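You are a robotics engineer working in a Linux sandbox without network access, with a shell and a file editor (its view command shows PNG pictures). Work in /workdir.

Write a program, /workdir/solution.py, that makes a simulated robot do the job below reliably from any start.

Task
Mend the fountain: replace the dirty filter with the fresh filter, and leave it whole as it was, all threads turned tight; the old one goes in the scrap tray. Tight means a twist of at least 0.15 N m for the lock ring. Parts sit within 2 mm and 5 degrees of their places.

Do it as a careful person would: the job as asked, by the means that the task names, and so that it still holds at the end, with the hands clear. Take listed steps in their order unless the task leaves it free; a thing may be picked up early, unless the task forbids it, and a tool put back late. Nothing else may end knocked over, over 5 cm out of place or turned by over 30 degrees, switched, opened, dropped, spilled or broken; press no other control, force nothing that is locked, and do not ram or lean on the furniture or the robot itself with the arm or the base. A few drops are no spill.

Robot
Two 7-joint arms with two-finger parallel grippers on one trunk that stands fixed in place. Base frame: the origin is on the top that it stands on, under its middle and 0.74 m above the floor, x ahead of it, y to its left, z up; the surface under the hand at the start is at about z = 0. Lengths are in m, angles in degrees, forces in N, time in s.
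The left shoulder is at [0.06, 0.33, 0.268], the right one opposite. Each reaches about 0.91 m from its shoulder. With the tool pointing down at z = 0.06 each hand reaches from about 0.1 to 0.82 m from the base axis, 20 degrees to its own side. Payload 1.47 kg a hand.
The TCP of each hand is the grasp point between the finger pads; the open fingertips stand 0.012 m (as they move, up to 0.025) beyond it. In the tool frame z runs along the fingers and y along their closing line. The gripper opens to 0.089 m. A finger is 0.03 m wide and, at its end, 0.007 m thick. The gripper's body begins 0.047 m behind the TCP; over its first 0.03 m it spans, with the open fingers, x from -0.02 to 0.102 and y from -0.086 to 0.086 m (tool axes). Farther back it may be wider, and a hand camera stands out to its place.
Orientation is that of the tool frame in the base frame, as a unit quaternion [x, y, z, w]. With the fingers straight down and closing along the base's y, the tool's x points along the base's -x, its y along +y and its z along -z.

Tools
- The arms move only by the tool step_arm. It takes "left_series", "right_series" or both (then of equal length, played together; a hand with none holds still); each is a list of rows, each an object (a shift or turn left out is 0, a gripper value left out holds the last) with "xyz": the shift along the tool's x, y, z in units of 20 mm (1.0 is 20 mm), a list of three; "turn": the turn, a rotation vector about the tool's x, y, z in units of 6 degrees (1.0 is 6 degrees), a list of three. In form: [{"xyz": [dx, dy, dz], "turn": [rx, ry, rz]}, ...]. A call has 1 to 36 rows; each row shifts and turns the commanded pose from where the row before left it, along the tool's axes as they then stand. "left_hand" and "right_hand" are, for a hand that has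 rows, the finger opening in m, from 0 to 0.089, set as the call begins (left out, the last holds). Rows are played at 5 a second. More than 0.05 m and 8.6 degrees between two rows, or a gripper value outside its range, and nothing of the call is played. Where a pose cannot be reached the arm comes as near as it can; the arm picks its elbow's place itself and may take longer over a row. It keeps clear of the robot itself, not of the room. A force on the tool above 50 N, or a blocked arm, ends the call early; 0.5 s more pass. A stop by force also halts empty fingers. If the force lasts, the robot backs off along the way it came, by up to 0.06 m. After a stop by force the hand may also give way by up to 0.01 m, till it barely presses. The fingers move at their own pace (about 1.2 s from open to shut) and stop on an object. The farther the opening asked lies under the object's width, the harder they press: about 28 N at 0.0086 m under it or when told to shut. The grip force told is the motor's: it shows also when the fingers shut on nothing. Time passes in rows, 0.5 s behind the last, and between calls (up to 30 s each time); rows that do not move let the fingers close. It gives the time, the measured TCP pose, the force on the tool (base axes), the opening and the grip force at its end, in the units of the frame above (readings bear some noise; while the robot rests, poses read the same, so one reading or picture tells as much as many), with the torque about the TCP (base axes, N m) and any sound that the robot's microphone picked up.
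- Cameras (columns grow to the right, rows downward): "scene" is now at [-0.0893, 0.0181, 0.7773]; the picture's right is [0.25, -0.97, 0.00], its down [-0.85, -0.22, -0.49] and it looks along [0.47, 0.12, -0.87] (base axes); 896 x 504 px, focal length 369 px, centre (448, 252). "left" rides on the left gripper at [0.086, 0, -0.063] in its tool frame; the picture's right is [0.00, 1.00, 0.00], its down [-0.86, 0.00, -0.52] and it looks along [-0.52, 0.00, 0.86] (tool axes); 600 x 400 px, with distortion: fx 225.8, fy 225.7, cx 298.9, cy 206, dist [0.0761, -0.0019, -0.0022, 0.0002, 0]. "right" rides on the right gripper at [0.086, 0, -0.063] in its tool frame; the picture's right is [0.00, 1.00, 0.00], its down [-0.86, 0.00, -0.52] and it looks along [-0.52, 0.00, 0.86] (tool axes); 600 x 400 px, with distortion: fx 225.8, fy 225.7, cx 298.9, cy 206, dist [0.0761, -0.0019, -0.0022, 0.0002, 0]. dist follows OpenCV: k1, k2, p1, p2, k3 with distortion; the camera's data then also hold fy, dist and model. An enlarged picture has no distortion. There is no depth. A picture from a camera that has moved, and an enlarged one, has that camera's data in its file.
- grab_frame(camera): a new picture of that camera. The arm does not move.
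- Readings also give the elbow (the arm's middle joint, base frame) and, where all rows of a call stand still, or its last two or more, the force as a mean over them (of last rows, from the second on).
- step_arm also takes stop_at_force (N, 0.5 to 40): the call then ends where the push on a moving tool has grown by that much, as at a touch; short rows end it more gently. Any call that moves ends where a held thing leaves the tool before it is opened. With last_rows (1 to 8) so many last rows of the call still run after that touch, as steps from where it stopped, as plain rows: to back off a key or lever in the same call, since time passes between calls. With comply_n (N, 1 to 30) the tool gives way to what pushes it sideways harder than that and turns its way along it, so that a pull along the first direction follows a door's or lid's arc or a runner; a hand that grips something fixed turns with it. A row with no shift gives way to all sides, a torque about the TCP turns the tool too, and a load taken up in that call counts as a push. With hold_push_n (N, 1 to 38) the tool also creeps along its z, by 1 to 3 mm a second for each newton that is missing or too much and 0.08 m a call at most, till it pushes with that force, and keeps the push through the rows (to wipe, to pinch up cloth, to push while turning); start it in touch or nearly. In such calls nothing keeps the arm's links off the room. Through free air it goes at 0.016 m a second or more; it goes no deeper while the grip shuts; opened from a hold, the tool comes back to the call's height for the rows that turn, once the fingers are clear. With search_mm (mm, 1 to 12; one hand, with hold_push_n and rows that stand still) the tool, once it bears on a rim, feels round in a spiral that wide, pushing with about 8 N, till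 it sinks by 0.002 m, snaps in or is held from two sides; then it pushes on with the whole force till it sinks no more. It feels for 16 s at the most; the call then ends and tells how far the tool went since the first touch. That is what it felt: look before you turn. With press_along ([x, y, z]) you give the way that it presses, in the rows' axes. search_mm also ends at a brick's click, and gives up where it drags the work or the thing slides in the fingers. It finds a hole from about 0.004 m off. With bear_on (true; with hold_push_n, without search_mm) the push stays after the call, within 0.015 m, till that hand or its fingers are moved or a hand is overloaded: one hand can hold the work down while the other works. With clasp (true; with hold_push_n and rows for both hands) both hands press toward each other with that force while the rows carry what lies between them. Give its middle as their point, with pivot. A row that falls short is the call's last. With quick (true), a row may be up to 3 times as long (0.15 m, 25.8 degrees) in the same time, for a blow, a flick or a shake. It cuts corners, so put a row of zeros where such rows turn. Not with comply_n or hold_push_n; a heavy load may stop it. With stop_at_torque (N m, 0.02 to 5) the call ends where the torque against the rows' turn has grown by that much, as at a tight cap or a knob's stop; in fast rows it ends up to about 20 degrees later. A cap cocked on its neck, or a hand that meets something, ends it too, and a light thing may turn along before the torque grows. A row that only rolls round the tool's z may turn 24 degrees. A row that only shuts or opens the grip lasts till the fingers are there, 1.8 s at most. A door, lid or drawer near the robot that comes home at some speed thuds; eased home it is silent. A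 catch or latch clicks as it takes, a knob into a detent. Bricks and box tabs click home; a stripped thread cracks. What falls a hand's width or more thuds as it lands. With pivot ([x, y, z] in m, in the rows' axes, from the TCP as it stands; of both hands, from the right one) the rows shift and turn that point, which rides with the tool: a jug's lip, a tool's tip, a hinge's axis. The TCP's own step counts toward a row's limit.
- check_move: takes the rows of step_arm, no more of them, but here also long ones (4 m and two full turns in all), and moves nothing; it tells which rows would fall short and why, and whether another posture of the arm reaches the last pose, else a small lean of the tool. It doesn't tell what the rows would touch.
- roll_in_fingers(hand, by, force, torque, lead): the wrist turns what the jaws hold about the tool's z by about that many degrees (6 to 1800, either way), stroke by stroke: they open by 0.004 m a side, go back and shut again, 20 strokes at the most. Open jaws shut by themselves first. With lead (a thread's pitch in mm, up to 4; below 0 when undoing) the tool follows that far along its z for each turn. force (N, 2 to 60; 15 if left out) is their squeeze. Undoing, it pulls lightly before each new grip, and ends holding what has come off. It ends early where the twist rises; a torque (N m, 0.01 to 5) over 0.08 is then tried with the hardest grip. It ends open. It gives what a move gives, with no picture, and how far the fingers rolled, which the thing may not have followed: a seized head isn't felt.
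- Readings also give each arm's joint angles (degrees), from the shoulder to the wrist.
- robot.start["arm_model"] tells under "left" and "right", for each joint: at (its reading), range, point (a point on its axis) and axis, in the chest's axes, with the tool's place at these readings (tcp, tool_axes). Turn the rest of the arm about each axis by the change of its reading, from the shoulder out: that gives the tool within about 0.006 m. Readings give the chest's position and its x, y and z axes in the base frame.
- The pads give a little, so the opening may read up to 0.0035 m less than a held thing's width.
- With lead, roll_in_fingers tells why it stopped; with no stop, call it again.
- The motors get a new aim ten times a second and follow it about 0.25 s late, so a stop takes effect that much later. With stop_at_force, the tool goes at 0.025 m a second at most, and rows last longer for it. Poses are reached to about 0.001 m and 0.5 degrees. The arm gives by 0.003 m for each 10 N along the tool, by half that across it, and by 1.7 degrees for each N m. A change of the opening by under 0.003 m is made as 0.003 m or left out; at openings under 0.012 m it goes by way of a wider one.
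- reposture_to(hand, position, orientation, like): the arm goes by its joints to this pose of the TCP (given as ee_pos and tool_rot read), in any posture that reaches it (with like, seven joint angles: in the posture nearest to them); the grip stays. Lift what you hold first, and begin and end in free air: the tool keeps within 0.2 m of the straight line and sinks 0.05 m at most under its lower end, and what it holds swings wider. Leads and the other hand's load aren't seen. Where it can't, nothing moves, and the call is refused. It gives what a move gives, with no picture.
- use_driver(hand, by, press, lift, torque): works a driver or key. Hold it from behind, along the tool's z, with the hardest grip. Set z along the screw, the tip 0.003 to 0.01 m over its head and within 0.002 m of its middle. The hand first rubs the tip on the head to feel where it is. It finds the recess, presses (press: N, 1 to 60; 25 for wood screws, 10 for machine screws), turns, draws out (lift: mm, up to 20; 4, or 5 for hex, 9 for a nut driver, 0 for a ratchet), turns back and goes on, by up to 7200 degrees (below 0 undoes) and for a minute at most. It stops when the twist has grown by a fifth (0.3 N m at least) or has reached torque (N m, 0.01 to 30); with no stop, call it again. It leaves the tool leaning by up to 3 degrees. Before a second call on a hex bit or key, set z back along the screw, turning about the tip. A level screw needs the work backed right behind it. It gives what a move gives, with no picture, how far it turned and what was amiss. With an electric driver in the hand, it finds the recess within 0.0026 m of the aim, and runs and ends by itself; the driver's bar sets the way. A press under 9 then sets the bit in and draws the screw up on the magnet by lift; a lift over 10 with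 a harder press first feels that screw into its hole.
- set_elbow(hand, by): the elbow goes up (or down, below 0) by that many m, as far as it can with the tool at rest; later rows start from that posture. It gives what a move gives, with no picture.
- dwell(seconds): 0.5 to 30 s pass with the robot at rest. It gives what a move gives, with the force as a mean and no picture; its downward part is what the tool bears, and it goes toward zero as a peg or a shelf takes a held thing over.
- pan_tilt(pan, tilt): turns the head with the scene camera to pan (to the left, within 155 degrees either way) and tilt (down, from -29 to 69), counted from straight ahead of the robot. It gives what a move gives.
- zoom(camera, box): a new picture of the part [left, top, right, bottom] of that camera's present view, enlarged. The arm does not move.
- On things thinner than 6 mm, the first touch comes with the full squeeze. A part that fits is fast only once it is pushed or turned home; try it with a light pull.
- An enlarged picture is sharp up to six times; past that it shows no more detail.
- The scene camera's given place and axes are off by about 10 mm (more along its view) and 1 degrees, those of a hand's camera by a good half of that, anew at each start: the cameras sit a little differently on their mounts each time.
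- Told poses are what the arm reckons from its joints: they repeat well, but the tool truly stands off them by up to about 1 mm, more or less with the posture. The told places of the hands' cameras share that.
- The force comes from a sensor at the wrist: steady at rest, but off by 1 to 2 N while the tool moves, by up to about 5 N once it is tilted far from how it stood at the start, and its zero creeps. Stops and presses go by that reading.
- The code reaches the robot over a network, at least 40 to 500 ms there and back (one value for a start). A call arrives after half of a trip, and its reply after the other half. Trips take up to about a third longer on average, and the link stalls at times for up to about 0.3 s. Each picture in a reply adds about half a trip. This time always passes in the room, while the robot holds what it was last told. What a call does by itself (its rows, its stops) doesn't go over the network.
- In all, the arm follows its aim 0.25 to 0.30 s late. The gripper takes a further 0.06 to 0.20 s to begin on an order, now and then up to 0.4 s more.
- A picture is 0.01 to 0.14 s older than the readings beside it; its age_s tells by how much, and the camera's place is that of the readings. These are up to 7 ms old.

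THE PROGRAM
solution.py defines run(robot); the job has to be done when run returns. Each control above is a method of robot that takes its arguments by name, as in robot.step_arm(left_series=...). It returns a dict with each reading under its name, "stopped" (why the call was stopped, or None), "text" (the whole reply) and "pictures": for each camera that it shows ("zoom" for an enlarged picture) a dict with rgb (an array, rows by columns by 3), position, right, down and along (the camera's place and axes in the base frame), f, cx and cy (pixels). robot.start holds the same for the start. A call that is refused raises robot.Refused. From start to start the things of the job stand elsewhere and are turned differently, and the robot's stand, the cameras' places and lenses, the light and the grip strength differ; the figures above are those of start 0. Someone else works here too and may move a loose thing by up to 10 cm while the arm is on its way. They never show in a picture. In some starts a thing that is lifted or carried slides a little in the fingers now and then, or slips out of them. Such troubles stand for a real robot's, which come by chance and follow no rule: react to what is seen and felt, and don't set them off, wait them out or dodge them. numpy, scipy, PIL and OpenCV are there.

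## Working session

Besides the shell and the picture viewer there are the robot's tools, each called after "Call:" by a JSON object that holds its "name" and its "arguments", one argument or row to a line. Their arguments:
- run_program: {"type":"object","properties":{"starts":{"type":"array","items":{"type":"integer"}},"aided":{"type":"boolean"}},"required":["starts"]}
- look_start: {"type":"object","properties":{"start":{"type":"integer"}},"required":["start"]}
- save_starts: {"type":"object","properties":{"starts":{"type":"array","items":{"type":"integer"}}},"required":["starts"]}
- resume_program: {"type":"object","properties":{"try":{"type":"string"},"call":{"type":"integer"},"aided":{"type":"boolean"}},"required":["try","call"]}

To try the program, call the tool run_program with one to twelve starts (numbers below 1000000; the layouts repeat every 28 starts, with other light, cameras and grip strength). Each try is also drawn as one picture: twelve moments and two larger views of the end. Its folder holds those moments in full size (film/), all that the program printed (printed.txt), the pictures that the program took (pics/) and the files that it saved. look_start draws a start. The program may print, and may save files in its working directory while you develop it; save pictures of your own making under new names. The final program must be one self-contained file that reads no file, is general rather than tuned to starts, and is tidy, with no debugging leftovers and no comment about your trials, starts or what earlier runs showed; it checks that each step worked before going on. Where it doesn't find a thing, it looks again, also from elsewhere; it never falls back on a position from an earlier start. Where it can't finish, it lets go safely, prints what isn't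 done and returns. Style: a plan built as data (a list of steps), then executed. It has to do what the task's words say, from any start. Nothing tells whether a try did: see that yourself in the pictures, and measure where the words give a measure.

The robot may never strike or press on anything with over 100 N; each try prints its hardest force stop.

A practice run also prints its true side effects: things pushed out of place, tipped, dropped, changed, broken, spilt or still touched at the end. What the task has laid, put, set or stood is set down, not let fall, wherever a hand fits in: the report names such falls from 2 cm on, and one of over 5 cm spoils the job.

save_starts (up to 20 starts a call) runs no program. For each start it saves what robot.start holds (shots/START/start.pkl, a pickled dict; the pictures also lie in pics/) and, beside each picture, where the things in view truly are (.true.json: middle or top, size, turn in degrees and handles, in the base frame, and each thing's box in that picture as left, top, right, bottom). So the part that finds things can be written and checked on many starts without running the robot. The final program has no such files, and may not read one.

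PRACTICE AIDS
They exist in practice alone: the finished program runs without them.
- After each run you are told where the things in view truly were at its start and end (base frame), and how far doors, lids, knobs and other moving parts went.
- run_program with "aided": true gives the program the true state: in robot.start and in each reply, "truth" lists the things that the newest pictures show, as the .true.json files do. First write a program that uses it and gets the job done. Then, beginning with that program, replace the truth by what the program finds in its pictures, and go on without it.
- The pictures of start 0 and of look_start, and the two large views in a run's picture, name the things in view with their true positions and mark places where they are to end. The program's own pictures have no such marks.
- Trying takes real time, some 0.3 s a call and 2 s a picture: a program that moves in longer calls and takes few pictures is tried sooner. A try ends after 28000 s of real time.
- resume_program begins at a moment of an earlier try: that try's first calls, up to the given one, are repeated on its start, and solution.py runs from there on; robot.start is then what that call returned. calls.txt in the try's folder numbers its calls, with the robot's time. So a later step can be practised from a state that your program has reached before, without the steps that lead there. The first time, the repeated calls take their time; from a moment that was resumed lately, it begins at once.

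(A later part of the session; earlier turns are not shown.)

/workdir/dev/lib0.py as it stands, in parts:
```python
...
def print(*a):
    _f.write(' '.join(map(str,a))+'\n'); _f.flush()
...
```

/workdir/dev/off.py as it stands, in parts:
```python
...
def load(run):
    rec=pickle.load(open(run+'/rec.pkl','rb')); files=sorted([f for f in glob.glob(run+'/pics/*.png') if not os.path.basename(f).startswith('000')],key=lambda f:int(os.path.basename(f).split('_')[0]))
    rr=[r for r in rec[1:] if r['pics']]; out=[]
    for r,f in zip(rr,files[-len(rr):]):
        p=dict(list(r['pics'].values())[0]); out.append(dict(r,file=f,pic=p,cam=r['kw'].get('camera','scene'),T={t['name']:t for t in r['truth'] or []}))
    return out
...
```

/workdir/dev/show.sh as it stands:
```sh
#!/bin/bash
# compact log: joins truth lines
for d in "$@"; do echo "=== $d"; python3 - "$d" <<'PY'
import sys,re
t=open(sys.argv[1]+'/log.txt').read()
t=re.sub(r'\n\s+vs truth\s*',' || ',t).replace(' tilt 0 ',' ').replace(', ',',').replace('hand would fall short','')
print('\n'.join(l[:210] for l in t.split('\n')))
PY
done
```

Call:
{"name": "run_program", "arguments": {
  "starts": [0,1,2,3],
  "aided": true
}}

```text
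start 0: the program ran to its end; ended at 193 s after 102 calls; force stops 0; side effects: none; picture: runs/016_start0/film.png
truly, at the start (base frame, m): fountain basin middle [0.281, 0.115, 0.08], turned -102.0 degrees; drinking dish middle [0.281, 0.115, 0.081], turned -102.0 degrees; fresh filter middle [0.337, -0.236, 0.011], turned -87.0 degrees; flower stem middle [0.281, 0.115, 0.122], turned -102.0 degrees; petal ring middle [0.281, 0.115, 0.144], turned -102.0 degrees; lock ring middle [0.281, 0.115, 0.1], turned -102.0 degrees; nozzle cap middle [0.281, 0.115, 0.16], turned -102.0 degrees; scrap top [0.316, 0.332, 0.004], turned -97.0 degrees; fountain leaflet middle [0.567, -0.002, 0.132], turned -92.0 degrees; scrap tray middle [0.316, 0.332, 0.011], turned -97.0 degrees
truly, at the end (base frame, m): fountain basin middle [0.281, 0.115, 0.08], turned -102.0 degrees; drinking dish middle [0.281, 0.115, 0.081], turned -102.0 degrees; fresh filter middle [0.337, -0.236, 0.011], turned -87.0 degrees; flower stem middle [0.282, 0.115, 0.122], turned -102.0 degrees; petal ring middle [0.09, 0.13, 0.007], turned -120.0 degrees; lock ring middle [0.281, 0.115, 0.1], turned -102.0 degrees; nozzle cap middle [0.331, -0.08, 0.008], turned -120.0 degrees; dirty filter middle [0.281, 0.115, 0.063], turned -102.0 degrees; scrap top [0.316, 0.332, 0.004], turned -97.0 degrees; scrap tray middle [0.316, 0.332, 0.011], turned -97.0 degrees; clay flowerpot middle [0.422, 0.57, 0.052], turned -97.0 degrees
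Not done: take off the flower stem: the right arm finds no way to the side

start 1: the program ran to its end; ended at 296 s after 166 calls; force stops 0; side effects: none; picture: runs/016_start1/film.png
truly, at the start (base frame, m): fountain basin middle [0.232, 0.12, 0.079], turned -136.0 degrees; drinking dish middle [0.232, 0.12, 0.081], turned -136.0 degrees; fresh filter middle [0.212, -0.153, 0.01], turned -88.0 degrees; flower stem middle [0.232, 0.12, 0.121], turned -136.0 degrees; petal ring middle [0.232, 0.12, 0.143], turned -136.0 degrees; nozzle cap middle [0.232, 0.12, 0.159], turned -136.0 degrees; dirty filter middle [0.232, 0.12, 0.062], turned -136.0 degrees; fountain leaflet middle [0.541, 0.138, 0.132], turned -93.0 degrees; clay flowerpot middle [0.524, 0.527, 0.062], turned -87.0 degrees; clay flowerpot middle [0.276, 0.664, 0.052], turned -87.0 degrees; scrap tray middle [0.215, 0.41, 0.01], turned -87.0 degrees
truly, at the end (base frame, m): fountain basin middle [0.232, 0.12, 0.079], turned -136.0 degrees; drinking dish middle [0.232, 0.12, 0.081], turned -136.0 degrees; fresh filter middle [0.212, -0.153, 0.01], turned -88.0 degrees; flower stem middle [0.232, 0.12, 0.121], turned -136.0 degrees; petal ring middle [0.36, 0.251, 0.006], turned -120.0 degrees; lock ring middle [0.232, 0.12, 0.099], turned -136.0 degrees; nozzle cap middle [0.329, -0.051, 0.007], turned -120.0 degrees; fountain leaflet middle [0.541, 0.138, 0.132], turned -93.0 degrees; scrap tray middle [0.215, 0.41, 0.01], turned -87.0 degrees; clay flowerpot middle [0.524, 0.527, 0.062], turned -87.0 degrees; clay flowerpot middle [0.276, 0.664, 0.052], turned -87.0 degrees
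Not done: take off the flower stem: the right arm finds no way to the side

start 2: the program ran to its end; ended at 454 s after 177 calls; force stops 0; side effects: ff filter is still touched; picture: runs/016_start2/film.png
truly, at the start (base frame, m): fountain basin middle [0.196, 0.036, 0.079], turned -64.0 degrees; drinking dish middle [0.196, 0.036, 0.08], turned -64.0 degrees; fresh filter middle [0.248, -0.318, 0.01], turned -88.0 degrees; flower stem middle [0.196, 0.036, 0.121], turned -64.0 degrees; petal ring middle [0.196, 0.036, 0.143], turned -64.0 degrees; lock ring middle [0.196, 0.036, 0.099], turned -64.0 degrees; nozzle cap middle [0.196, 0.036, 0.159], turned -64.0 degrees; scrap top [0.349, 0.252, 0.003], turned -98.0 degrees; fountain leaflet middle [0.517, -0.103, 0.131], turned -92.0 degrees; scrap tray middle [0.349, 0.252, 0.01], turned -98.0 degrees
truly, at the end (base frame, m): fountain basin middle [0.196, 0.035, 0.079], turned -64.0 degrees; drinking dish middle [0.242, 0.49, 0.01], turned -30.0 degrees; fresh filter middle [0.197, 0.037, 0.194], turned -7.0 degrees; flower stem middle [0.541, 0.22, 0.014], turned -30.0 degrees; petal ring middle [0.181, -0.171, 0.006], turned -45.0 degrees; lock ring middle [0.091, -0.111, 0.006], turned 180.0 degrees; nozzle cap middle [0.3, -0.141, 0.007], turned -75.0 degrees; dirty filter middle [0.353, 0.252, 0.014], turned 22.0 degrees; scrap top [0.349, 0.252, 0.003], turned -98.0 degrees; scrap tray middle [0.349, 0.252, 0.01], turned -98.0 degrees; fountain leaflet middle [0.517, -0.103, 0.131], turned -92.0 degrees; clay flowerpot middle [0.458, 0.489, 0.051], turned -98.0 degrees
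Not done: put in the fresh filter: the fountain is not where it was

start 3: the program ran to its end; ended at 819 s after 302 calls; force stops 1, the hardest at 50 N; side effects: none; picture: runs/016_start3/film.png
truly, at the start (base frame, m): fountain basin middle [0.196, 0.16, 0.079], turned -125.0 degrees; drinking dish middle [0.196, 0.16, 0.081], turned -125.0 degrees; fresh filter middle [0.197, -0.083, 0.01], turned -101.0 degrees; flower stem middle [0.196, 0.16, 0.121], turned -125.0 degrees; petal ring middle [0.196, 0.16, 0.143], turned -125.0 degrees; lock ring middle [0.196, 0.16, 0.099], turned -125.0 degrees; nozzle cap middle [0.196, 0.16, 0.159], turned -125.0 degrees; scrap top [0.303, 0.368, 0.003], turned -103.0 degrees; steel cat dish middle [0.458, -0.346, 0.02], turned -103.0 degrees; scrap tray middle [0.303, 0.368, 0.01], turned -103.0 degrees; clay flowerpot middle [0.433, 0.595, 0.052], turned -103.0 degrees
truly, at the end (base frame, m): fountain basin middle [0.196, 0.159, 0.079], turned -125.0 degrees; drinking dish middle [0.197, 0.159, 0.081], turned -129.0 degrees; fresh filter middle [0.197, 0.159, 0.062], turned -69.0 degrees; flower stem middle [0.197, 0.159, 0.121], turned 171.0 degrees; petal ring middle [0.197, 0.159, 0.143], turned -129.0 degrees; lock ring middle [0.196, 0.159, 0.099], turned 51.0 degrees; nozzle cap middle [0.196, 0.159, 0.159], turned -69.0 degrees; dirty filter middle [0.308, 0.367, 0.014], turned -73.0 degrees; scrap top [0.303, 0.368, 0.003], turned -103.0 degrees; clay flowerpot middle [0.433, 0.595, 0.052], turned -103.0 degrees; steel cat dish middle [0.173, -0.423, 0.02], turned -103.0 degrees
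```

```bash
cd /workdir; dev/show.sh runs/016_start3 | tail -n +14; dev/show.sh runs/016_start0 | tail -n 8;  dev/show.sh runs/016_start1 | tail -n 6; dev/show.sh runs/016_start2 | tail -n 7
```

```text
  check right [0.1962,0.1601,0.2496] 20 6 right : row 2,3,4,5,6 (row 2: the arm would meet the other arm; short by 0.0 m and 27.0 degrees; another posture of the arm reaches the last pose)
  check right [0.1962,0.1601,0.2496] 20 6 right : row 2,3,4,5,6 (row 2: the arm would meet the other arm; short by 0.0 m and 27.0 degrees; another posture of the arm reaches the last pose)
  sight right 0.84 [0.1957,0.1597,-0.0008] 0.2
  calibrated [[3.7,2.3,-2.4,-0.3,0.3,0.4],[-5.8,1.0,-0.9,0.7,0.1,-0.1],[-0.1,-1.0,2.1,-0.4,-0.2,-0.5]] table -0.0011 || [0.2,-0.1,0.1] 0 [35]
[35] t=105.7 find the scrap tray
  find scrap tray 0.76 || [3.5,-1.1,-0.1] 0 [35]
[35] t=105.7 find the fresh filter
  find fresh filter 0.74 || [0.8,1.1,0.0] 6 [35]
[35] t=105.7 pull off the nozzle cap
  holds nozzle cap [('r',1.1,-140)] 43
  check right [0.1962,0.1597,0.1791] -140 6 right : row 4,5,6 (row 4: the arm would meet the other arm; short by 0.007 m and 13.0 degrees; no clear posture reaches the last pose from here; it does with the tool
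  check right [0.1962,0.1597,0.1791] -140 6 right : row 4,5,6 (row 4: the arm would meet the other arm; short by 0.007 m and 13.0 degrees; no clear posture reaches the last pose from here; it does with the tool
  fountain 0.8 || [0.4,-0.4,-0.2] 0 [37]
  on post nozzle cap 0.81 True [0.0,0.0,-0.1] 0.2 || [0.4,-0.4,-0.3]  [37]
  helper 1.36 130 [-0.5402,-0.4563,-0.7071] [19.4,-10.6,-20.5,146.2,24.1,81.2,-61.5]
  fountain 0.76 || [0.3,-0.3,-0.2] 0 [42]
  on post nozzle cap 0.86 True [0.0,0.1,-0.0] 0.2 || [0.3,-0.3,-0.2]  [42]
  seized 0.0237 [-0.2,-0.3,-0.2] [0.2,0.2,0.1]
  load right nozzle cap (0.79,0.6) [0.1,-0.3,-0.7] [0.1,-1.0,0.0] || [0.7,0.2,0.3]  [52]
  set down True [0.3,0.0,0.5] [0.3,0.01,-0.0011]
  measure nozzle cap 0.9 True || [-0.3,-0.3,-0.0]  [57]
[57] t=169.3 take off the petal ring
  holds petal ring [('r',1.8,-140)] 43
  fountain 0.79 || [0.3,0.4,0.1] 0 [59]
  on post petal ring 0.73 True [0.0,-0.2,-0.2] 0.2 || [0.4,0.1,-0.1] 0 [59]
  seized 0.0259 [0.2,-0.2,0.4] [0.2,-0.2,0.2]
  load right petal ring (0.71,0.72) [-0.0,-0.1,0.0] [-0.0,0.1,-0.2] || [-0.5,-0.1,-0.2] 0 [65]
  set down True [0.0,0.1,0.5] [0.33,-0.2,-0.0011]
  measure petal ring 0.86 True || [-0.3,0.2,-0.4] 0 [70]
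[70] t=198.3 take off the flower stem
  holds flower stem [('l',2.7,130)] 43
  fountain 0.74 || [0.5,0.9,-0.0] 0 [73]
  on post flower stem 0.71 True [0.3,-0.3,-1.5] 0.9 || [0.6,0.8,-1.6] 0 [73]
  seized 0.0211 [0.0,0.5,-0.2] [0.1,-0.1,0.1]
  load left flower stem (0.71,0.61) [0.7,-0.6,0.1] [0.3,0.4,-0.2] || [-0.6,0.8,0.2] 0 [79]
  set down True [0.0,-1.0,0.1] [0.48,0.46,-0.0011]
  measure flower stem 0.79 True || [-0.5,0.4,0.5] 0 [84]
[84] t=237.4 unscrew the lock ring
  holds lock ring [('r',2.4,-140)] 43
  fountain 0.85 || [0.1,0.6,0.2] 0 [88]
  on post lock ring 0.62 True [-0.0,0.1,-0.4] 0.1 || [0.1,0.7,-0.2]  [88]
  seized 0.0326 [-0.1,-0.7,-0.6] [0.5,-1.5,0.4]
  load right lock ring (0.43,0.14) [-5.7,0.7,3.3] [0.3,-2.0,0.0] || [3.7,-1.9,-4.0]  tilt 1 [97]
  set down True [0.0,-0.0,-2.9] [0.33,-0.08,-0.0011]
  measure lock ring 0.62 True || [0.5,0.1,0.1]  [102]
[102] t=369.0 take off the drinking dish
  holds drinking dish [('l',2.0,130)] 32
  fountain 0.8 || [0.2,1.0,0.5] 0 [106]
  on post drinking dish 0.84 True [-0.1,0.0,0.2] 0.0 || [0.2,0.9,0.2] 0 [106]
  seized 0.0387 [-0.7,-0.1,-0.3] [-1.1,0.4,-1.0]
  load left drinking dish (0.76,0.69) [-0.1,0.1,0.1] [0.1,0.4,0.2] || [-0.2,0.5,0.2] 0 [114]
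  set down True [-0.2,-0.1,1.4] [0.18,0.58,-0.0011]
  measure drinking dish 0.92 True || [-0.5,-0.1,-0.3] 0 [119]
[119] t=419.0 put the dirty filter in the scrap tray
  holds dirty filter [('l',0.4,130)] 32
  fountain 0.77 || [0.1,1.2,-0.2] 0 [121]
  on post dirty filter 0.81 True [0.0,-0.1,0.6] 0.1 || [0.3,1.1,0.4] 0 [121]
  seized 0.0326 [0.8,-0.3,0.5] [-0.9,-0.4,0.3]
  load left dirty filter (0.59,0.34) [1.5,-0.5,0.9] [-0.3,0.6,0.0] || [-1.0,0.3,0.2] 0 [129]
  set down True [0.6,0.4,1.3] [0.3065,0.3669,0.0029]
  measure dirty filter 0.79 True || [-1.0,-0.2,0.3] 0 [134]
[134] t=458.9 put in the fresh filter
  holds fresh filter [('l',0.8,115)] 34
  measure fresh filter 0.71 True || [-0.4,0.6,0.7] 0 [137]
  seized 0.0336 [-0.2,-0.8,0.8] [-1.1,0.3,-0.8]
  load left fresh filter (0.63,0.52) [0.4,0.8,0.1] [0.5,1.1,1.7] || [-0.6,0.7,-0.5] 0 [143]
  fountain 0.66 || [0.0,0.8,-0.5] -4 [143]
  lowered True [0.3,-0.1,0.1] [-1.1,0.4,-0.8]
  fountain 0.73 || [0.6,0.7,-0.0] -5 [148]
  on post fresh filter 0.71 True [0.2,-0.1,0.5] 0.5 || [-0.0,0.5,0.5] 0 [148]
[148] t=499.1 put back the drinking dish
  holds drinking dish [('l',0.5,-150)] 13
  measure drinking dish 0.91 True || [-0.6,-0.3,-0.3] 0 [150]
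  seized 0.0384 [0.2,-0.1,-0.2] [-1.0,0.6,3.7]
  load left drinking dish (0.72,0.69) [-0.2,-0.0,-0.1] [-0.0,0.6,-0.1] || [-0.5,0.6,-0.4] 0 [156]
  lowered True [0.2,-0.1,0.1] [-1.5,0.7,-0.2]
  fountain 0.76 || [0.9,0.3,0.4] -5 [161]
  on post drinking dish 0.84 True [0.1,0.1,0.1] 0.0 || [-0.1,0.3,-0.0] 0 [161]
[161] t=540.9 put back the lock ring
  holds lock ring [('r',1.1,-30)] 36
  measure lock ring 0.62 True || [0.3,0.1,0.1]  [165]
  seized 0.0326 [-0.2,0.6,0.8] [-0.5,0.1,0.1]
  load right lock ring (0.61,0.54) [0.1,0.0,0.1] [0.1,-0.1,0.0] || [-0.4,-0.1,0.1]  [171]
  fountain 0.84 || [0.9,0.1,0.2] -5 [171]
  lowered True [-0.6,0.1,5.8] [-0.7,0.6,0.2]
  fountain 0.8 || [0.9,0.1,0.0] -5 [177]
  on post lock ring 0.59 True [-0.3,0.0,5.7] 0.5 || [0.3,0.5,-0.3]  [177]
[177] t=583.5 tighten the lock ring
  holds lock ring [('r',0.6,-130)] 43
  fountain 0.8 || [1.3,-0.0,-0.1] -5 [179]
  on post lock ring 0.59 True [-0.3,0.0,5.7] 0.4 || [0.7,0.4,-0.4]  [179]
  seized 0.0326 [-0.2,0.6,0.2] [-1.5,1.2,-0.1]
  rolled None 720.0 [-0.5,0.4,2.3]
  rolled the twist at the wrist rose to the torque asked for 361.0 [-0.5,0.0,0.7]
  fountain 0.83 || [0.9,-0.6,-0.2] -4 [189]
  on post lock ring 0.57 True [-0.2,0.0,-1.0] 0.5 || [0.3,-0.3,-1.3]  [189]
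[189] t=690.3 put back the flower stem
  holds flower stem [('l',0.9,-119)] 14
  measure flower stem 0.79 True || [-0.8,0.5,0.4] 0 [193]
  seized 0.0211 [-0.2,-0.2,0.3] [0.3,0.0,-0.2]
  load left flower stem (0.58,0.57) [-0.1,-0.1,-0.0] [0.0,0.1,-0.1] || [-0.8,0.2,-0.0] 0 [200]
  fountain 0.81 || [1.1,0.3,0.2] -4 [200]
  lowered True [-0.3,-0.3,-0.4] [0.2,0.2,0.3]
  fountain 0.8 || [1.0,0.1,0.4] -4 [205]
  on post flower stem 0.73 True [0.1,-0.2,-0.9] 1.2 || [-0.1,0.2,-0.5] -1 [205]
[205] t=738.1 put back the petal ring
  holds petal ring [('l',0.8,90)] 44
  measure petal ring 0.88 True || [-0.3,0.6,0.1] 0 [207]
  seized 0.0253 [0.1,0.3,-0.4] [0.4,0.0,-0.1]
  load left petal ring (0.72,0.4) [-0.0,-0.2,-1.5] [-0.2,-0.3,-2.6] || [0.1,0.8,-1.5] 0 [215]
  fountain 0.8 || [1.7,0.2,0.3] -4 [215]
  lowered True [0.3,-0.1,20.6] [0.1,0.4,0.4]
  lowered True [-1.0,0.7,-1.3] [0.4,0.2,0.1]
  fountain 0.8 || [1.8,0.2,0.2] -4 [222]
  on post petal ring 0.73 True [-0.3,0.1,-0.4] 0.4 || [0.3,0.3,-0.2] 0 [222]
[222] t=774.7 put back the nozzle cap
  holds nozzle cap [('l',0.4,120)] 38
  measure nozzle cap 0.88 True || [-0.5,0.4,0.1]  [224]
  seized 0.024 [-0.0,0.2,-0.2] [0.5,-0.2,0.7]
  load left nozzle cap (0.72,0.73) [-0.1,-0.0,-0.1] [-0.0,0.1,-0.0] || [-0.0,0.2,-0.7]  [230]
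  fountain 0.79 || [1.6,0.3,0.3] -4 [230]
  lowered True [-0.4,-0.1,0.7] [0.0,0.6,0.2]
  fountain 0.84 || [1.4,0.3,0.3] -4 [235]
  on post nozzle cap 0.85 True [-0.0,0.0,1.4] 0.2 || [0.2,0.4,-0.3]  [235]
[235] t=799.6 press the nozzle cap home
  holds nozzle cap [('l',0.5,125)] 43
  fountain 0.83 || [1.3,0.2,0.5] -4 [237]
  on post nozzle cap 0.8 True [-0.1,0.0,0.9] 0.3 || [-0.0,0.4,-0.6]  [237]
  pressed 20 popsnap [0.7,-1.3,-1.1] [-0.3,1.1,1.5]
  fountain 0.84 || [1.3,0.1,0.6] -4 [244]
  on post nozzle cap 0.87 True [-0.1,-0.1,0.3] 0.3 || [0.9,0.2,0.9]  [244]
[244] t=812.6 take the hands clear
real 826 cpu 22

  measure petal ring 0.89 True || [-0.6,-0.4,-0.3] 0 [73]
[73] t=192.0 take off the flower stem
  holds flower stem [('l',2.1,138)] 44
  check right [0.2914,-0.6058,0.398] 130 9 right : row 1,2 (row 1: the arm would meet the other arm; short by 0.101 m and 0.0 degrees; another posture of the arm reaches the last pose)
  check right [0.2914,-0.6058,0.398] 130 9 right : row 1 (row 1: the arm would meet the other arm; short by 0.052 m and 0.0 degrees; another posture of the arm reaches the last pose)
TROUBLE the right arm finds no way to the side
real 181 cpu 14

[118] t=294.7 take off the flower stem
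  holds flower stem [('l',2.0,134)] 44
  check right [0.2914,-0.6058,0.398] 130 8 right : row 1 (row 1: the arm is stretched; short by 0.031 m and 0.0 degrees; another posture of the arm reaches the last pose)
TROUBLE the right arm finds no way to the side
real 253 cpu 20

  measure fresh filter 0.74 True || [-0.4,0.5,0.4] 0 [133]
  seized 0.0337 [-0.3,-0.1,-0.1] [0.0,0.0,2.1]
  load right fresh filter (0.59,0.51) [-0.1,0.1,0.0] [0.2,0.3,0.5] || [0.1,-0.6,0.9] 2 [140]
  fountain 0.54 || [0.4,-0.7,-0.5] 6 [140]
TROUBLE the fountain is not where it was
real 429 cpu 18
```

```bash
cd /workdir && ls runs/016_start3/pics/*.png | wc -l; python3 - <<'EOF'
import pickle,collections,os,glob
rec=pickle.load(open('/workdir/runs/016_start3/rec.pkl','rb'))
print(collections.Counter(r['name'] for r in rec))
last=None
for r in rec:
    for t in r['truth'] or []:
        if t['name']=='flower stem' and r['n']>195: print(r['n'],t['yaw'],end='; ')
print()
for r in rec:
    s=str(r['extra'].get('stopped'))
    if r['n']>=238 or '50' in s or 'heard' in r['extra'] or 216<=r['n']<=220: print(r['n'],r['name'],r['kw'],r['state']['time'],r['state']['left_ee_pos'],r['state']['left_contact_force'],str(r['extra'])[:200])
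fs=sorted(glob.glob('/workdir/runs/016_start3/pics/*.png')); t0=os.path.getmtime(fs[0])
print([(os.path.basename(f)[:3],round(os.path.getmtime(f)-t0)) for f in fs[3:]])
EOF
uptime
```

```text
60
Counter({'step_arm': 184, 'check_move': 57, 'zoom': 50, 'grab_frame': 7, 'roll_in_fingers': 4, 'start': 1})
196 -14.0; 197 -14.0; 197 -14.0; 198 171.0; 199 171.0; 200 171.0; 201 171.0; 202 170.0; 203 171.0; 204 171.0; 205 171.0; 205 171.0; 206 171.0; 207 171.0; 208 171.0; 209 171.0; 210 171.0; 211 171.0; 212 171.0; 213 171.0; 213 171.0; 214 171.0; 215 171.0; 216 171.0; 217 171.0; 218 171.0; 219 171.0; 220 171.0; 221 171.0; 222 171.0; 222 171.0; 223 171.0; 224 171.0; 225 171.0; 226 171.0; 227 171.0; 228 171.0; 228 171.0; 229 171.0; 230 171.0; 231 171.0; 232 171.0; 233 171.0; 234 171.0; 235 171.0; 235 171.0; 236 171.0; 237 171.0; 238 171.0; 239 171.0; 240 171.0; 241 171.0; 242 171.0; 243 171.0; 244 171.0; 244 171.0; 245 171.0; 
46 step_arm {'right_series': 23} 148.0 [0.2545, 0.2081, 0.0981] [-7.4, 2.1, 25.1] {'heard': 'pop'}
216 step_arm {'left_series': 3} 764.0 [0.1973, 0.1592, 0.1935] [0.1, -0.2, -0.4] {}
217 step_arm {'left_series': 14, 'stop_at_force': 4.0} 765.6 [0.1975, 0.1593, 0.1849] [0.1, 0.4, 0.4] {'stopped': "stopped in row 4 (left hand): the force on the tool changed by as much as was asked; the commanded pose now lies on the row's line, as far along as the tool got"}
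218 step_arm {'left_series': 5, 'hold_push_n': 6, 'search_mm': 4, 'press_along': [-0.0035153883224318967, 0.0019076680657565584, 0.9999920013917577]} 770.0 [0.196, 0.1603, 0.163] [0.4, 0.2, 0.4] {'stopped': 'stopped in row 5 (left hand): it sank and bears again, or is held from two sides; the commanded pose is now the measured one', 'the left tool went since the first touch': [-0.0016, 0.0012
219 step_arm {'left_series': 7, 'stop_at_force': 4.0} 771.6 [0.1963, 0.16, 0.163] [0.4, 0.2, 0.1] {'stopped': "stopped in row 4 (left hand): the force on the tool changed by as much as was asked; the commanded pose now lies on the row's line, as far along as the tool got"}
220 step_arm {'left_series': 1, 'left_hand': 0.048} 773.0 [0.1963, 0.16, 0.163] [0.3, 0.1, -0.1] {}
238 step_arm {'left_series': 1, 'left_hand': 0.0} 803.9 [0.1975, 0.1589, 0.2115] [0.3, 0.0, -0.1] {}
239 step_arm {'left_series': 2} 805.1 [0.1971, 0.1589, 0.2023] [0.5, 0.0, -0.3] {}
240 step_arm {'left_series': 9, 'stop_at_force': 4.0} 807.3 [0.1973, 0.159, 0.1924] [0.1, 0.1, 0.2] {'stopped': "stopped in row 8 (left hand): the force on the tool changed by as much as was asked; the commanded pose now lies on the row's line, as far along as the tool got"}
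241 step_arm {'left_series': 8, 'hold_push_n': 20} 808.8 [0.1978, 0.158, 0.1914] [-0.3, 1.1, 1.5] {'stopped': 'stopped in row 4 (left hand): the force on the tool passed its limit at 50 N (the readings are from after the stop); the commanded pose is now the measured one', 'heard': 'snap', 'stops s
242 step_arm {'left_series': 5} 810.6 [0.198, 0.1582, 0.2213] [0.5, 0.2, -0.2] {'stops so far': '1, the hardest at 50 N'}
243 step_arm {'left_series': 1, 'left_hand': 0.06} 812.6 [0.1979, 0.1581, 0.2211] [0.7, 0.1, -0.3] {'stops so far': '1, the hardest at 50 N'}
244 zoom {'camera': 'left', 'box': [154.0, 62.0, 456.0, 263.0]} 812.6 [0.1979, 0.1581, 0.2211] [0.7, 0.1, -0.3] {}
244 check_move {'left_series': 8} 812.6 [0.1979, 0.1581, 0.2211] [0.7, 0.1, -0.3] {}
245 step_arm {'left_series': 24} 818.9 [0.2906, 0.6055, 0.3992] [0.8, -0.9, -1.0] {'stops so far': '1, the hardest at 50 N'}
[('008', 0), ('009', 0), ('010', 0), ('014', 0), ('017', 0), ('021', 0), ('024', 0), ('028', 0), ('035', 0), ('038', 0), ('043', 0), ('047', 0), ('055', 0), ('059', 0), ('064', 0), ('071', 0), ('078', 0), ('086', 0), ('100', 0), ('106', 0), ('109', 0), ('118', 0), ('123', 0), ('129', 0), ('138', 0), ('143', 0), ('150', 0), ('163', 0), ('169', 0), ('175', 0), ('186', 0), ('191', 0), ('194', 0), ('204', 0), ('209', 0), ('214', 0), ('221', 0), ('227', 0), ('230', 0), ('238', 0), ('243', 0), ('250', 0), ('257', 0), ('263', 0), ('267', 0), ('279', 0), ('285', 0), ('294', 0), ('299', 0), ('302', 0), ('311', 0), ('319', 0), ('322', 0), ('329', 0), ('334', 0), ('337', 0), ('345', 0)]
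 00:25:54 up  1:48,  0 users,  load average: 0.03, 0.07, 0.08
```

View /workdir/runs/016_start3/film.png

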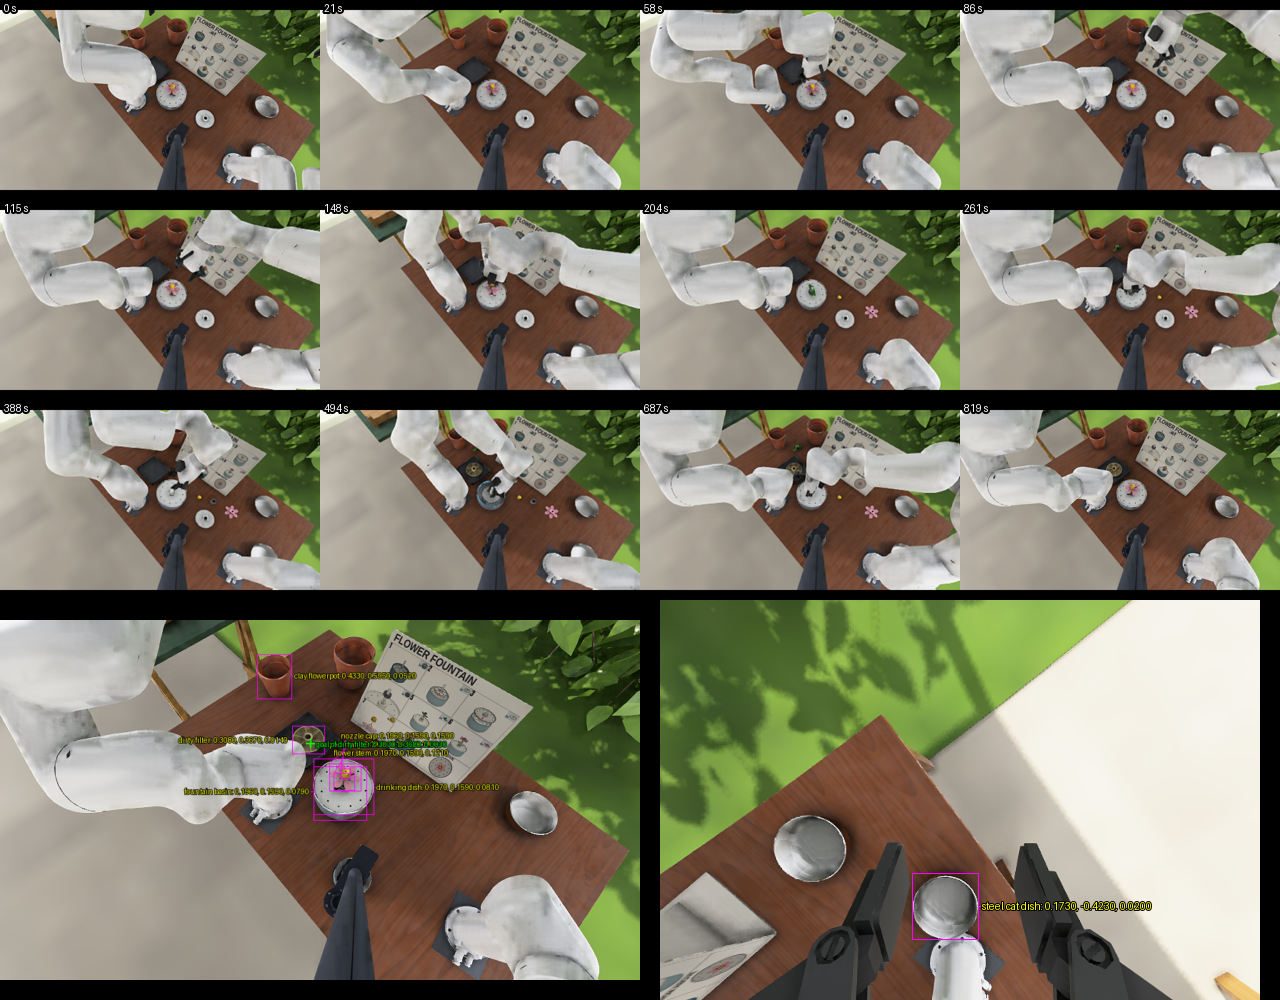

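```bash
cd /workdir && wc -l src/* dev/*.py && cat src/a_base.py src/b_shapes.py src/c_things.py
```

```text
  123 src/a_base.py
  106 src/b_shapes.py
   70 src/c_things.py
  193 src/d_vision.py
   79 src/e_room.py
  192 src/f_arm.py
  471 src/g_job.py
   20 dev/col.py
   49 dev/collect.py
   37 dev/dims.py
    8 dev/ed.py
   14 dev/env.py
   50 dev/lib0.py
   15 dev/mont.py
   28 dev/off.py
   18 dev/probe_self.py
   39 dev/proxy.py
    6 dev/shapes0.py
   13 dev/t1.py
   20 dev/t2.py
   18 dev/t3.py
   13 dev/t4.py
   28 dev/t5.py
   36 dev/t6.py
   23 dev/t7.py
   25 dev/t8.py
    5 dev/t9.py
   94 dev/v0.py
 1793 total
"""Replace the filter of the flower fountain.

The parts are strung on the post of the basin. They are taken off from the top down and
parked on the table, the filters are swapped, and the parts go back in reverse order.
Lengths are in m, angles in degrees, and poses are 4 x 4 matrices in the base frame.
"""
from copy import copy
from dataclasses import dataclass, replace
from itertools import chain, islice, product, repeat
from operator import itemgetter

import cv2
import numpy as np
from scipy import ndimage
from scipy.optimize import least_squares
from scipy.spatial.transform import Rotation

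first_of = itemgetter(0)


class Trouble(Exception):
    """A step did not work out."""


# ---------------------------------------------------------------- geometry

def shift(x=0.0, y=0.0, z=0.0):
    pose = np.eye(4)
    pose[:3, 3] = x, y, z
    return pose


def turn(x=0.0, y=0.0, z=0.0):
    """The turn by a rotation vector."""
    pose = np.eye(4)
    pose[:3, :3] = cv2.Rodrigues(np.radians([x, y, z]))[0]
    return pose


def inverse(pose):
    return np.linalg.inv(pose)


def carry(pose, points):
    return np.asarray(points) @ pose[:3, :3].T + pose[:3, 3]


def turn_of(pose):
    return Rotation.from_matrix(pose[:3, :3]).as_rotvec(degrees=True)


def nudged(pose, change):
    """The pose after a shift (mm) and a turn in its own axes."""
    return pose @ shift(*np.asarray(change[:3]) / 1000) @ turn(*change[3:])


def length(vectors):
    return np.linalg.norm(vectors, axis=-1)


def unit(vectors):
    return vectors / np.maximum(length(vectors), 1e-12)[..., None]


def wrap(angle, period=360):
    return (angle + period / 2) % period - period / 2


def bearing(vectors):
    return np.degrees(np.arctan2(vectors[..., 1], vectors[..., 0]))


def around(radius, angles, z=0.0):
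    angles = np.radians(angles)
    return np.stack(np.broadcast_arrays(radius * np.cos(angles), radius * np.sin(angles), z), -1)


def swing(start, end):
    """The shortest turn that takes one direction to another."""
    axis = np.cross(start, end)
    return turn(*unit(axis) * np.degrees(np.arctan2(length(axis), np.dot(start, end))))


def tilt_of(pose):
    return np.degrees(np.arccos(np.clip(pose[2, 2], -1, 1)))


def yaw_of(poses):
    return np.degrees(np.arctan2(poses[..., 1, 0] - poses[..., 0, 1], poses[..., 0, 0] + poses[..., 1, 1]))


def upright(pose):
    return shift(*pose[:3, 3]) @ turn(z=yaw_of(pose))


def apart(first, second):
    """The level distance between poses."""
    return length((first - second)[..., :2, 3])


def pointing(heading, lean=0.0):
    """The tool pointing down with its camera looking along the heading, leaning to the camera's side."""
    return turn(z=heading) @ turn(y=180 - lean)


def heading_of(tools):
    return yaw_of(tools @ turn(y=180))


def about(point, change):
    """The same turn, but about a point."""
    return shift(*point) @ change @ shift(*-point)


def strides(poses, pace, degrees=7.0):
    """Poses at most a pace apart along straight ways through the given ones, without the first."""
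    path = []
    for start, end in zip(poses, poses[1:]):
        change = inverse(start) @ end
        way, twist = change[:3, 3], turn_of(change)
        count = int(max(length(way) / pace, length(twist) / degrees)) + 1
        path += [start @ shift(*way * share) @ turn(*twist * share) for share in np.arange(1, count + 1) / count]
    return path


# ---------------------------------------------------------------- shapes
# A shape has edges (points with their directions), faces (points on its upper side),
# and tells which points it hides from an eye.

def line(start, end, step=0.0015):
    count = max(2, int(length(end - start) / step))
    return start + np.outer((np.arange(count) + 0.5) / count, end - start), np.tile(unit(end - start), (count, 1))


def circle(radius, z):
    angles = np.linspace(0, 360, int(500 * radius ** 0.55), endpoint=False)
    return around(radius, angles, z), around(1, angles + 90)


def through_slab(start, way, low, high):
    way = np.where(np.abs(way) < 1e-9, 1e-9, way)
    first, second = (low - start) / way, (high - start) / way
    return np.minimum(first, second), np.maximum(first, second)


def through_circle(start, way, radius):
    square = (way[:, :2] ** 2).sum(1) + 1e-12
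    middle = -(start[:, :2] * way[:, :2]).sum(1) / square
    half = np.sqrt((middle ** 2 - ((start[:, :2] ** 2).sum(1) - radius ** 2) / square).clip(0))
    return middle - half, middle + half


class Drum:
    """An upright cylinder or tube in mm. Shown names its visible edges; "back" is the top's far half."""

    def __init__(self, radius, foot, top, shown="foot top side bore", bore=0.0):
        self.radius, self.foot, self.top, self.bore = np.array([radius, foot, top, bore]) / 1000
        self.has_sides = "side" in shown
        circles = {"foot": (self.radius, self.foot), "top": (self.radius, self.top),
                   "back": (self.radius, self.top), "bore": (self.bore, self.top)}
        self.circles = {name: circle(*circles[name]) for name in shown.split() if name in circles}
        self.faces = circle((self.radius + self.bore) / 2 * (top > foot), self.top)[0][::3]

    def edges(self, eye):
        for name, (points, ways) in self.circles.items():
            kept = (np.cross(ways, eye - points)[:, 2] > 0) | (name != "back")
            yield points[kept], ways[kept]
        if self.has_sides and length(eye[:2]) > 1.2 * self.radius:
            spread = np.degrees(np.arccos(self.radius / length(eye[:2])))
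            for angle in bearing(eye) + np.array([spread, -spread]):
                yield line(*around(self.radius, angle, np.array([self.foot, self.top])))

    def hides(self, points, eye, skin=0.0003):
        if self.top == self.foot:
            return np.zeros(len(points), bool)
        way = eye - points
        walls = through_circle(points, way, self.radius - skin)
        ends = through_slab(points[:, 2], way[:, 2], self.foot + skin, self.top - skin)
        enter, leave = np.maximum(walls[0], ends[0]).clip(0), np.minimum(walls[1], ends[1])
        hole = through_circle(points, way, self.bore + skin if self.bore else 0.0)
        return (enter < leave) & ~((hole[0] <= enter) & (leave <= hole[1]))


class Block:
    """A box between two corners in mm, which shows the top edges along its x."""

    def __init__(self, first, second):
        self.first, self.second = np.array([first, second]) / 1000
        self.faces = np.zeros((0, 3))

    def edges(self, eye):
        (left, near, _), (right, far, top) = self.first, self.second
        return [line(np.array([left, y, top]), np.array([right, y, top]), step=0.004) for y in (near, far)]

    def hides(self, points, eye):
        enter, leave = through_slab(points, unit(eye - points), self.first, self.second)
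        return enter.max(1).clip(0.001) < leave.min(1)


class Group:
    """Shapes that stand together in a frame."""

    def __init__(self, shapes, frame=np.eye(4)):
        self.shapes, self.frame, self.unframe = shapes, frame, inverse(frame)
        self.faces = carry(frame, np.concatenate([shape.faces for shape in shapes]))

    def edges(self, eye):
        eye = carry(self.unframe, eye)
        for shape in self.shapes:
            for points, ways in shape.edges(eye):
                yield carry(self.frame, points), ways @ self.frame[:3, :3].T

    def hides(self, points, eye):
        points, eye = carry(self.unframe, points), carry(self.unframe, eye)
        return np.any([shape.hides(points, eye) for shape in self.shapes], 0)


def wreath(shape, count, out=0.0, squeeze=1.0):
    """Copies of a shape round the axis, so many mm out, narrowed by the squeeze."""
    frame = shift(x=out / 1000) @ np.diag([1, squeeze, 1, 1])
    return Group([Group([shape], turn(z=360 * index / count) @ frame) for index in range(count)])


def fingers(opening):
    """The fingers in the tool frame."""
    inner = 500 * opening
    tip = np.sqrt(55 ** 2 - (inner - 9) ** 2) - 30.5
    return wreath(Group([Block((-16, inner - 1, -60), (16, inner + thickness, tip - back))
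                         for thickness, back in ((8, -1), (18, 14), (45, 40))]), 2)


# ---------------------------------------------------------------- the things of the job

# Ranges of log(red / green), of log(green / blue) and of green.
YELLOW = ((-0.1, 0.5), (0.8, 9.0), (50, 999))
PINK = ((0.12, 0.8), (-0.6, -0.03), (40, 999))
GREEN = ((-2.0, -0.2), (0.2, 3.0), (25, 999))
OLIVE = ((-0.05, 0.24), (0.2, 0.9), (25, 220))
WHITE = ((-0.14, 0.12), (-0.14, 0.14), (105, 999))
GREY = ((-0.25, 0.1), (-0.3, 0.08), (20, 190))
DARK = ((-0.25, 0.1), (-0.3, 0.08), (15, 125))
PALE = ((-0.7, 0.1), (-0.4, 0.1), (60, 999))
WOOD = ((0.13, 0.58), (0.0, 0.55), (20, 190))
CLAY = ((0.62, 2.0), (0.1, 1.5), (15, 190))


@dataclass(frozen=True, eq=False)
class Thing:
    """A thing with its origin in the middle of its foot."""
    name: str
    shape: Group
    colour: tuple
    radius: float
    height: float
    patch: float            # radius of the disc that its colour fills
    period: int = 0         # the turn after which it looks the same; 0 if it is round
    seat: float = 0.0       # height of its foot in the fountain
    width: float = 0.0      # of the hub that it is held by
    hold: float = 0.0       # height at which the pads hold it
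    lean: float = 0.0       # of the tool, so that the post passes behind the hand

    def grip(self, angle):
        """The tool's pose in the thing's frame."""
        return shift(z=self.hold) @ pointing(angle, self.lean) @ shift(x=-0.0002 * self.lean, z=-0.018)


CAP = Thing("nozzle cap", Group([
    Drum(12, 0, 10, "foot back side"), Drum(10.3, 10, 13, "back"), Drum(1.75, 16.2, 16.2, "top"),
]), YELLOW, radius=0.012, height=0.016, patch=0.012, seat=0.152, width=0.024, hold=0.010)
PETALS = Thing("petal ring", Group([
    Drum(12.8, 0, 14, "top side bore", bore=6.4), wreath(Drum(15.6, 0, 1.7, "foot back"), 6, out=27, squeeze=0.66),
]), PINK, radius=0.043, height=0.014, patch=0.034, period=60, seat=0.137, width=0.026, hold=0.012)
STEM = Thing("flower stem", Group([
    Drum(10.7, 0, 30, bore=6.4), wreath(Drum(15, 10.2, 12, "foot back"), 2, out=26, squeeze=0.575),
]), GREEN, radius=0.042, height=0.030, patch=0.016, period=180, seat=0.107, width=0.021, hold=0.023)
RING = Thing("lock ring", Group([
    Drum(16.6, 0, 14, bore=9.2),
]), GREY, radius=0.017, height=0.014, patch=0.017, seat=0.093, width=0.0335, hold=0.010)
DISH = Thing("drinking dish", Group([
    Drum(88, 5.6, 12.1, "foot back", bore=85), Drum(86, 5.6, 8.1, "", bore=9.5), Drum(19.7, 8.1, 23, bore=9.5),
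    wreath(Drum(2.7, 8.1, 8.1, "top"), 12, out=66),
]), WHITE, radius=0.088, height=0.023, patch=0.088, period=30, seat=0.070, width=0.040, hold=0.019, lean=30)
FRESH_FILTER = Thing("fresh filter", Group([
    Drum(55, 0, 9, "foot top bore", bore=51.5), Drum(52, 0, 7, "", bore=9), Drum(17, 7, 22, bore=9),
    wreath(Block((19, -1.5, 7), (50, 1.5, 9)), 6),
]), WHITE, radius=0.055, height=0.022, patch=0.055, period=60, seat=0.052, width=0.034, hold=0.019, lean=30)
DIRTY_FILTER = replace(FRESH_FILTER, name="dirty filter", colour=OLIVE)
POST = Group([Drum(7.7, 52, 90, "side"), Drum(8.5, 90, 100, ""), Drum(6, 100, 158, "side back"),
              Drum(4.8, 158, 160, "top")])
BASIN = Thing("fountain", Group([
    Drum(86.2, 20, 74.5, "back bore", bore=80), Drum(82, 52, 59, "bore", bore=56.5), POST,
]), PALE, radius=0.088, height=0.075, patch=0.088, period=60)
TRAY = Thing("scrap tray", Group([
    Drum(80, 0, 4, "", bore=50), wreath(Block((-72, 82, 0), (72, 85, 22)), 4),
]), DARK, radius=0.11, height=0.022, patch=0.09, period=90)

STACK = [DIRTY_FILTER, DISH, RING, STEM, PETALS, CAP]
POST_TIP = 0.160
TRAY_FLOOR = 0.004
```

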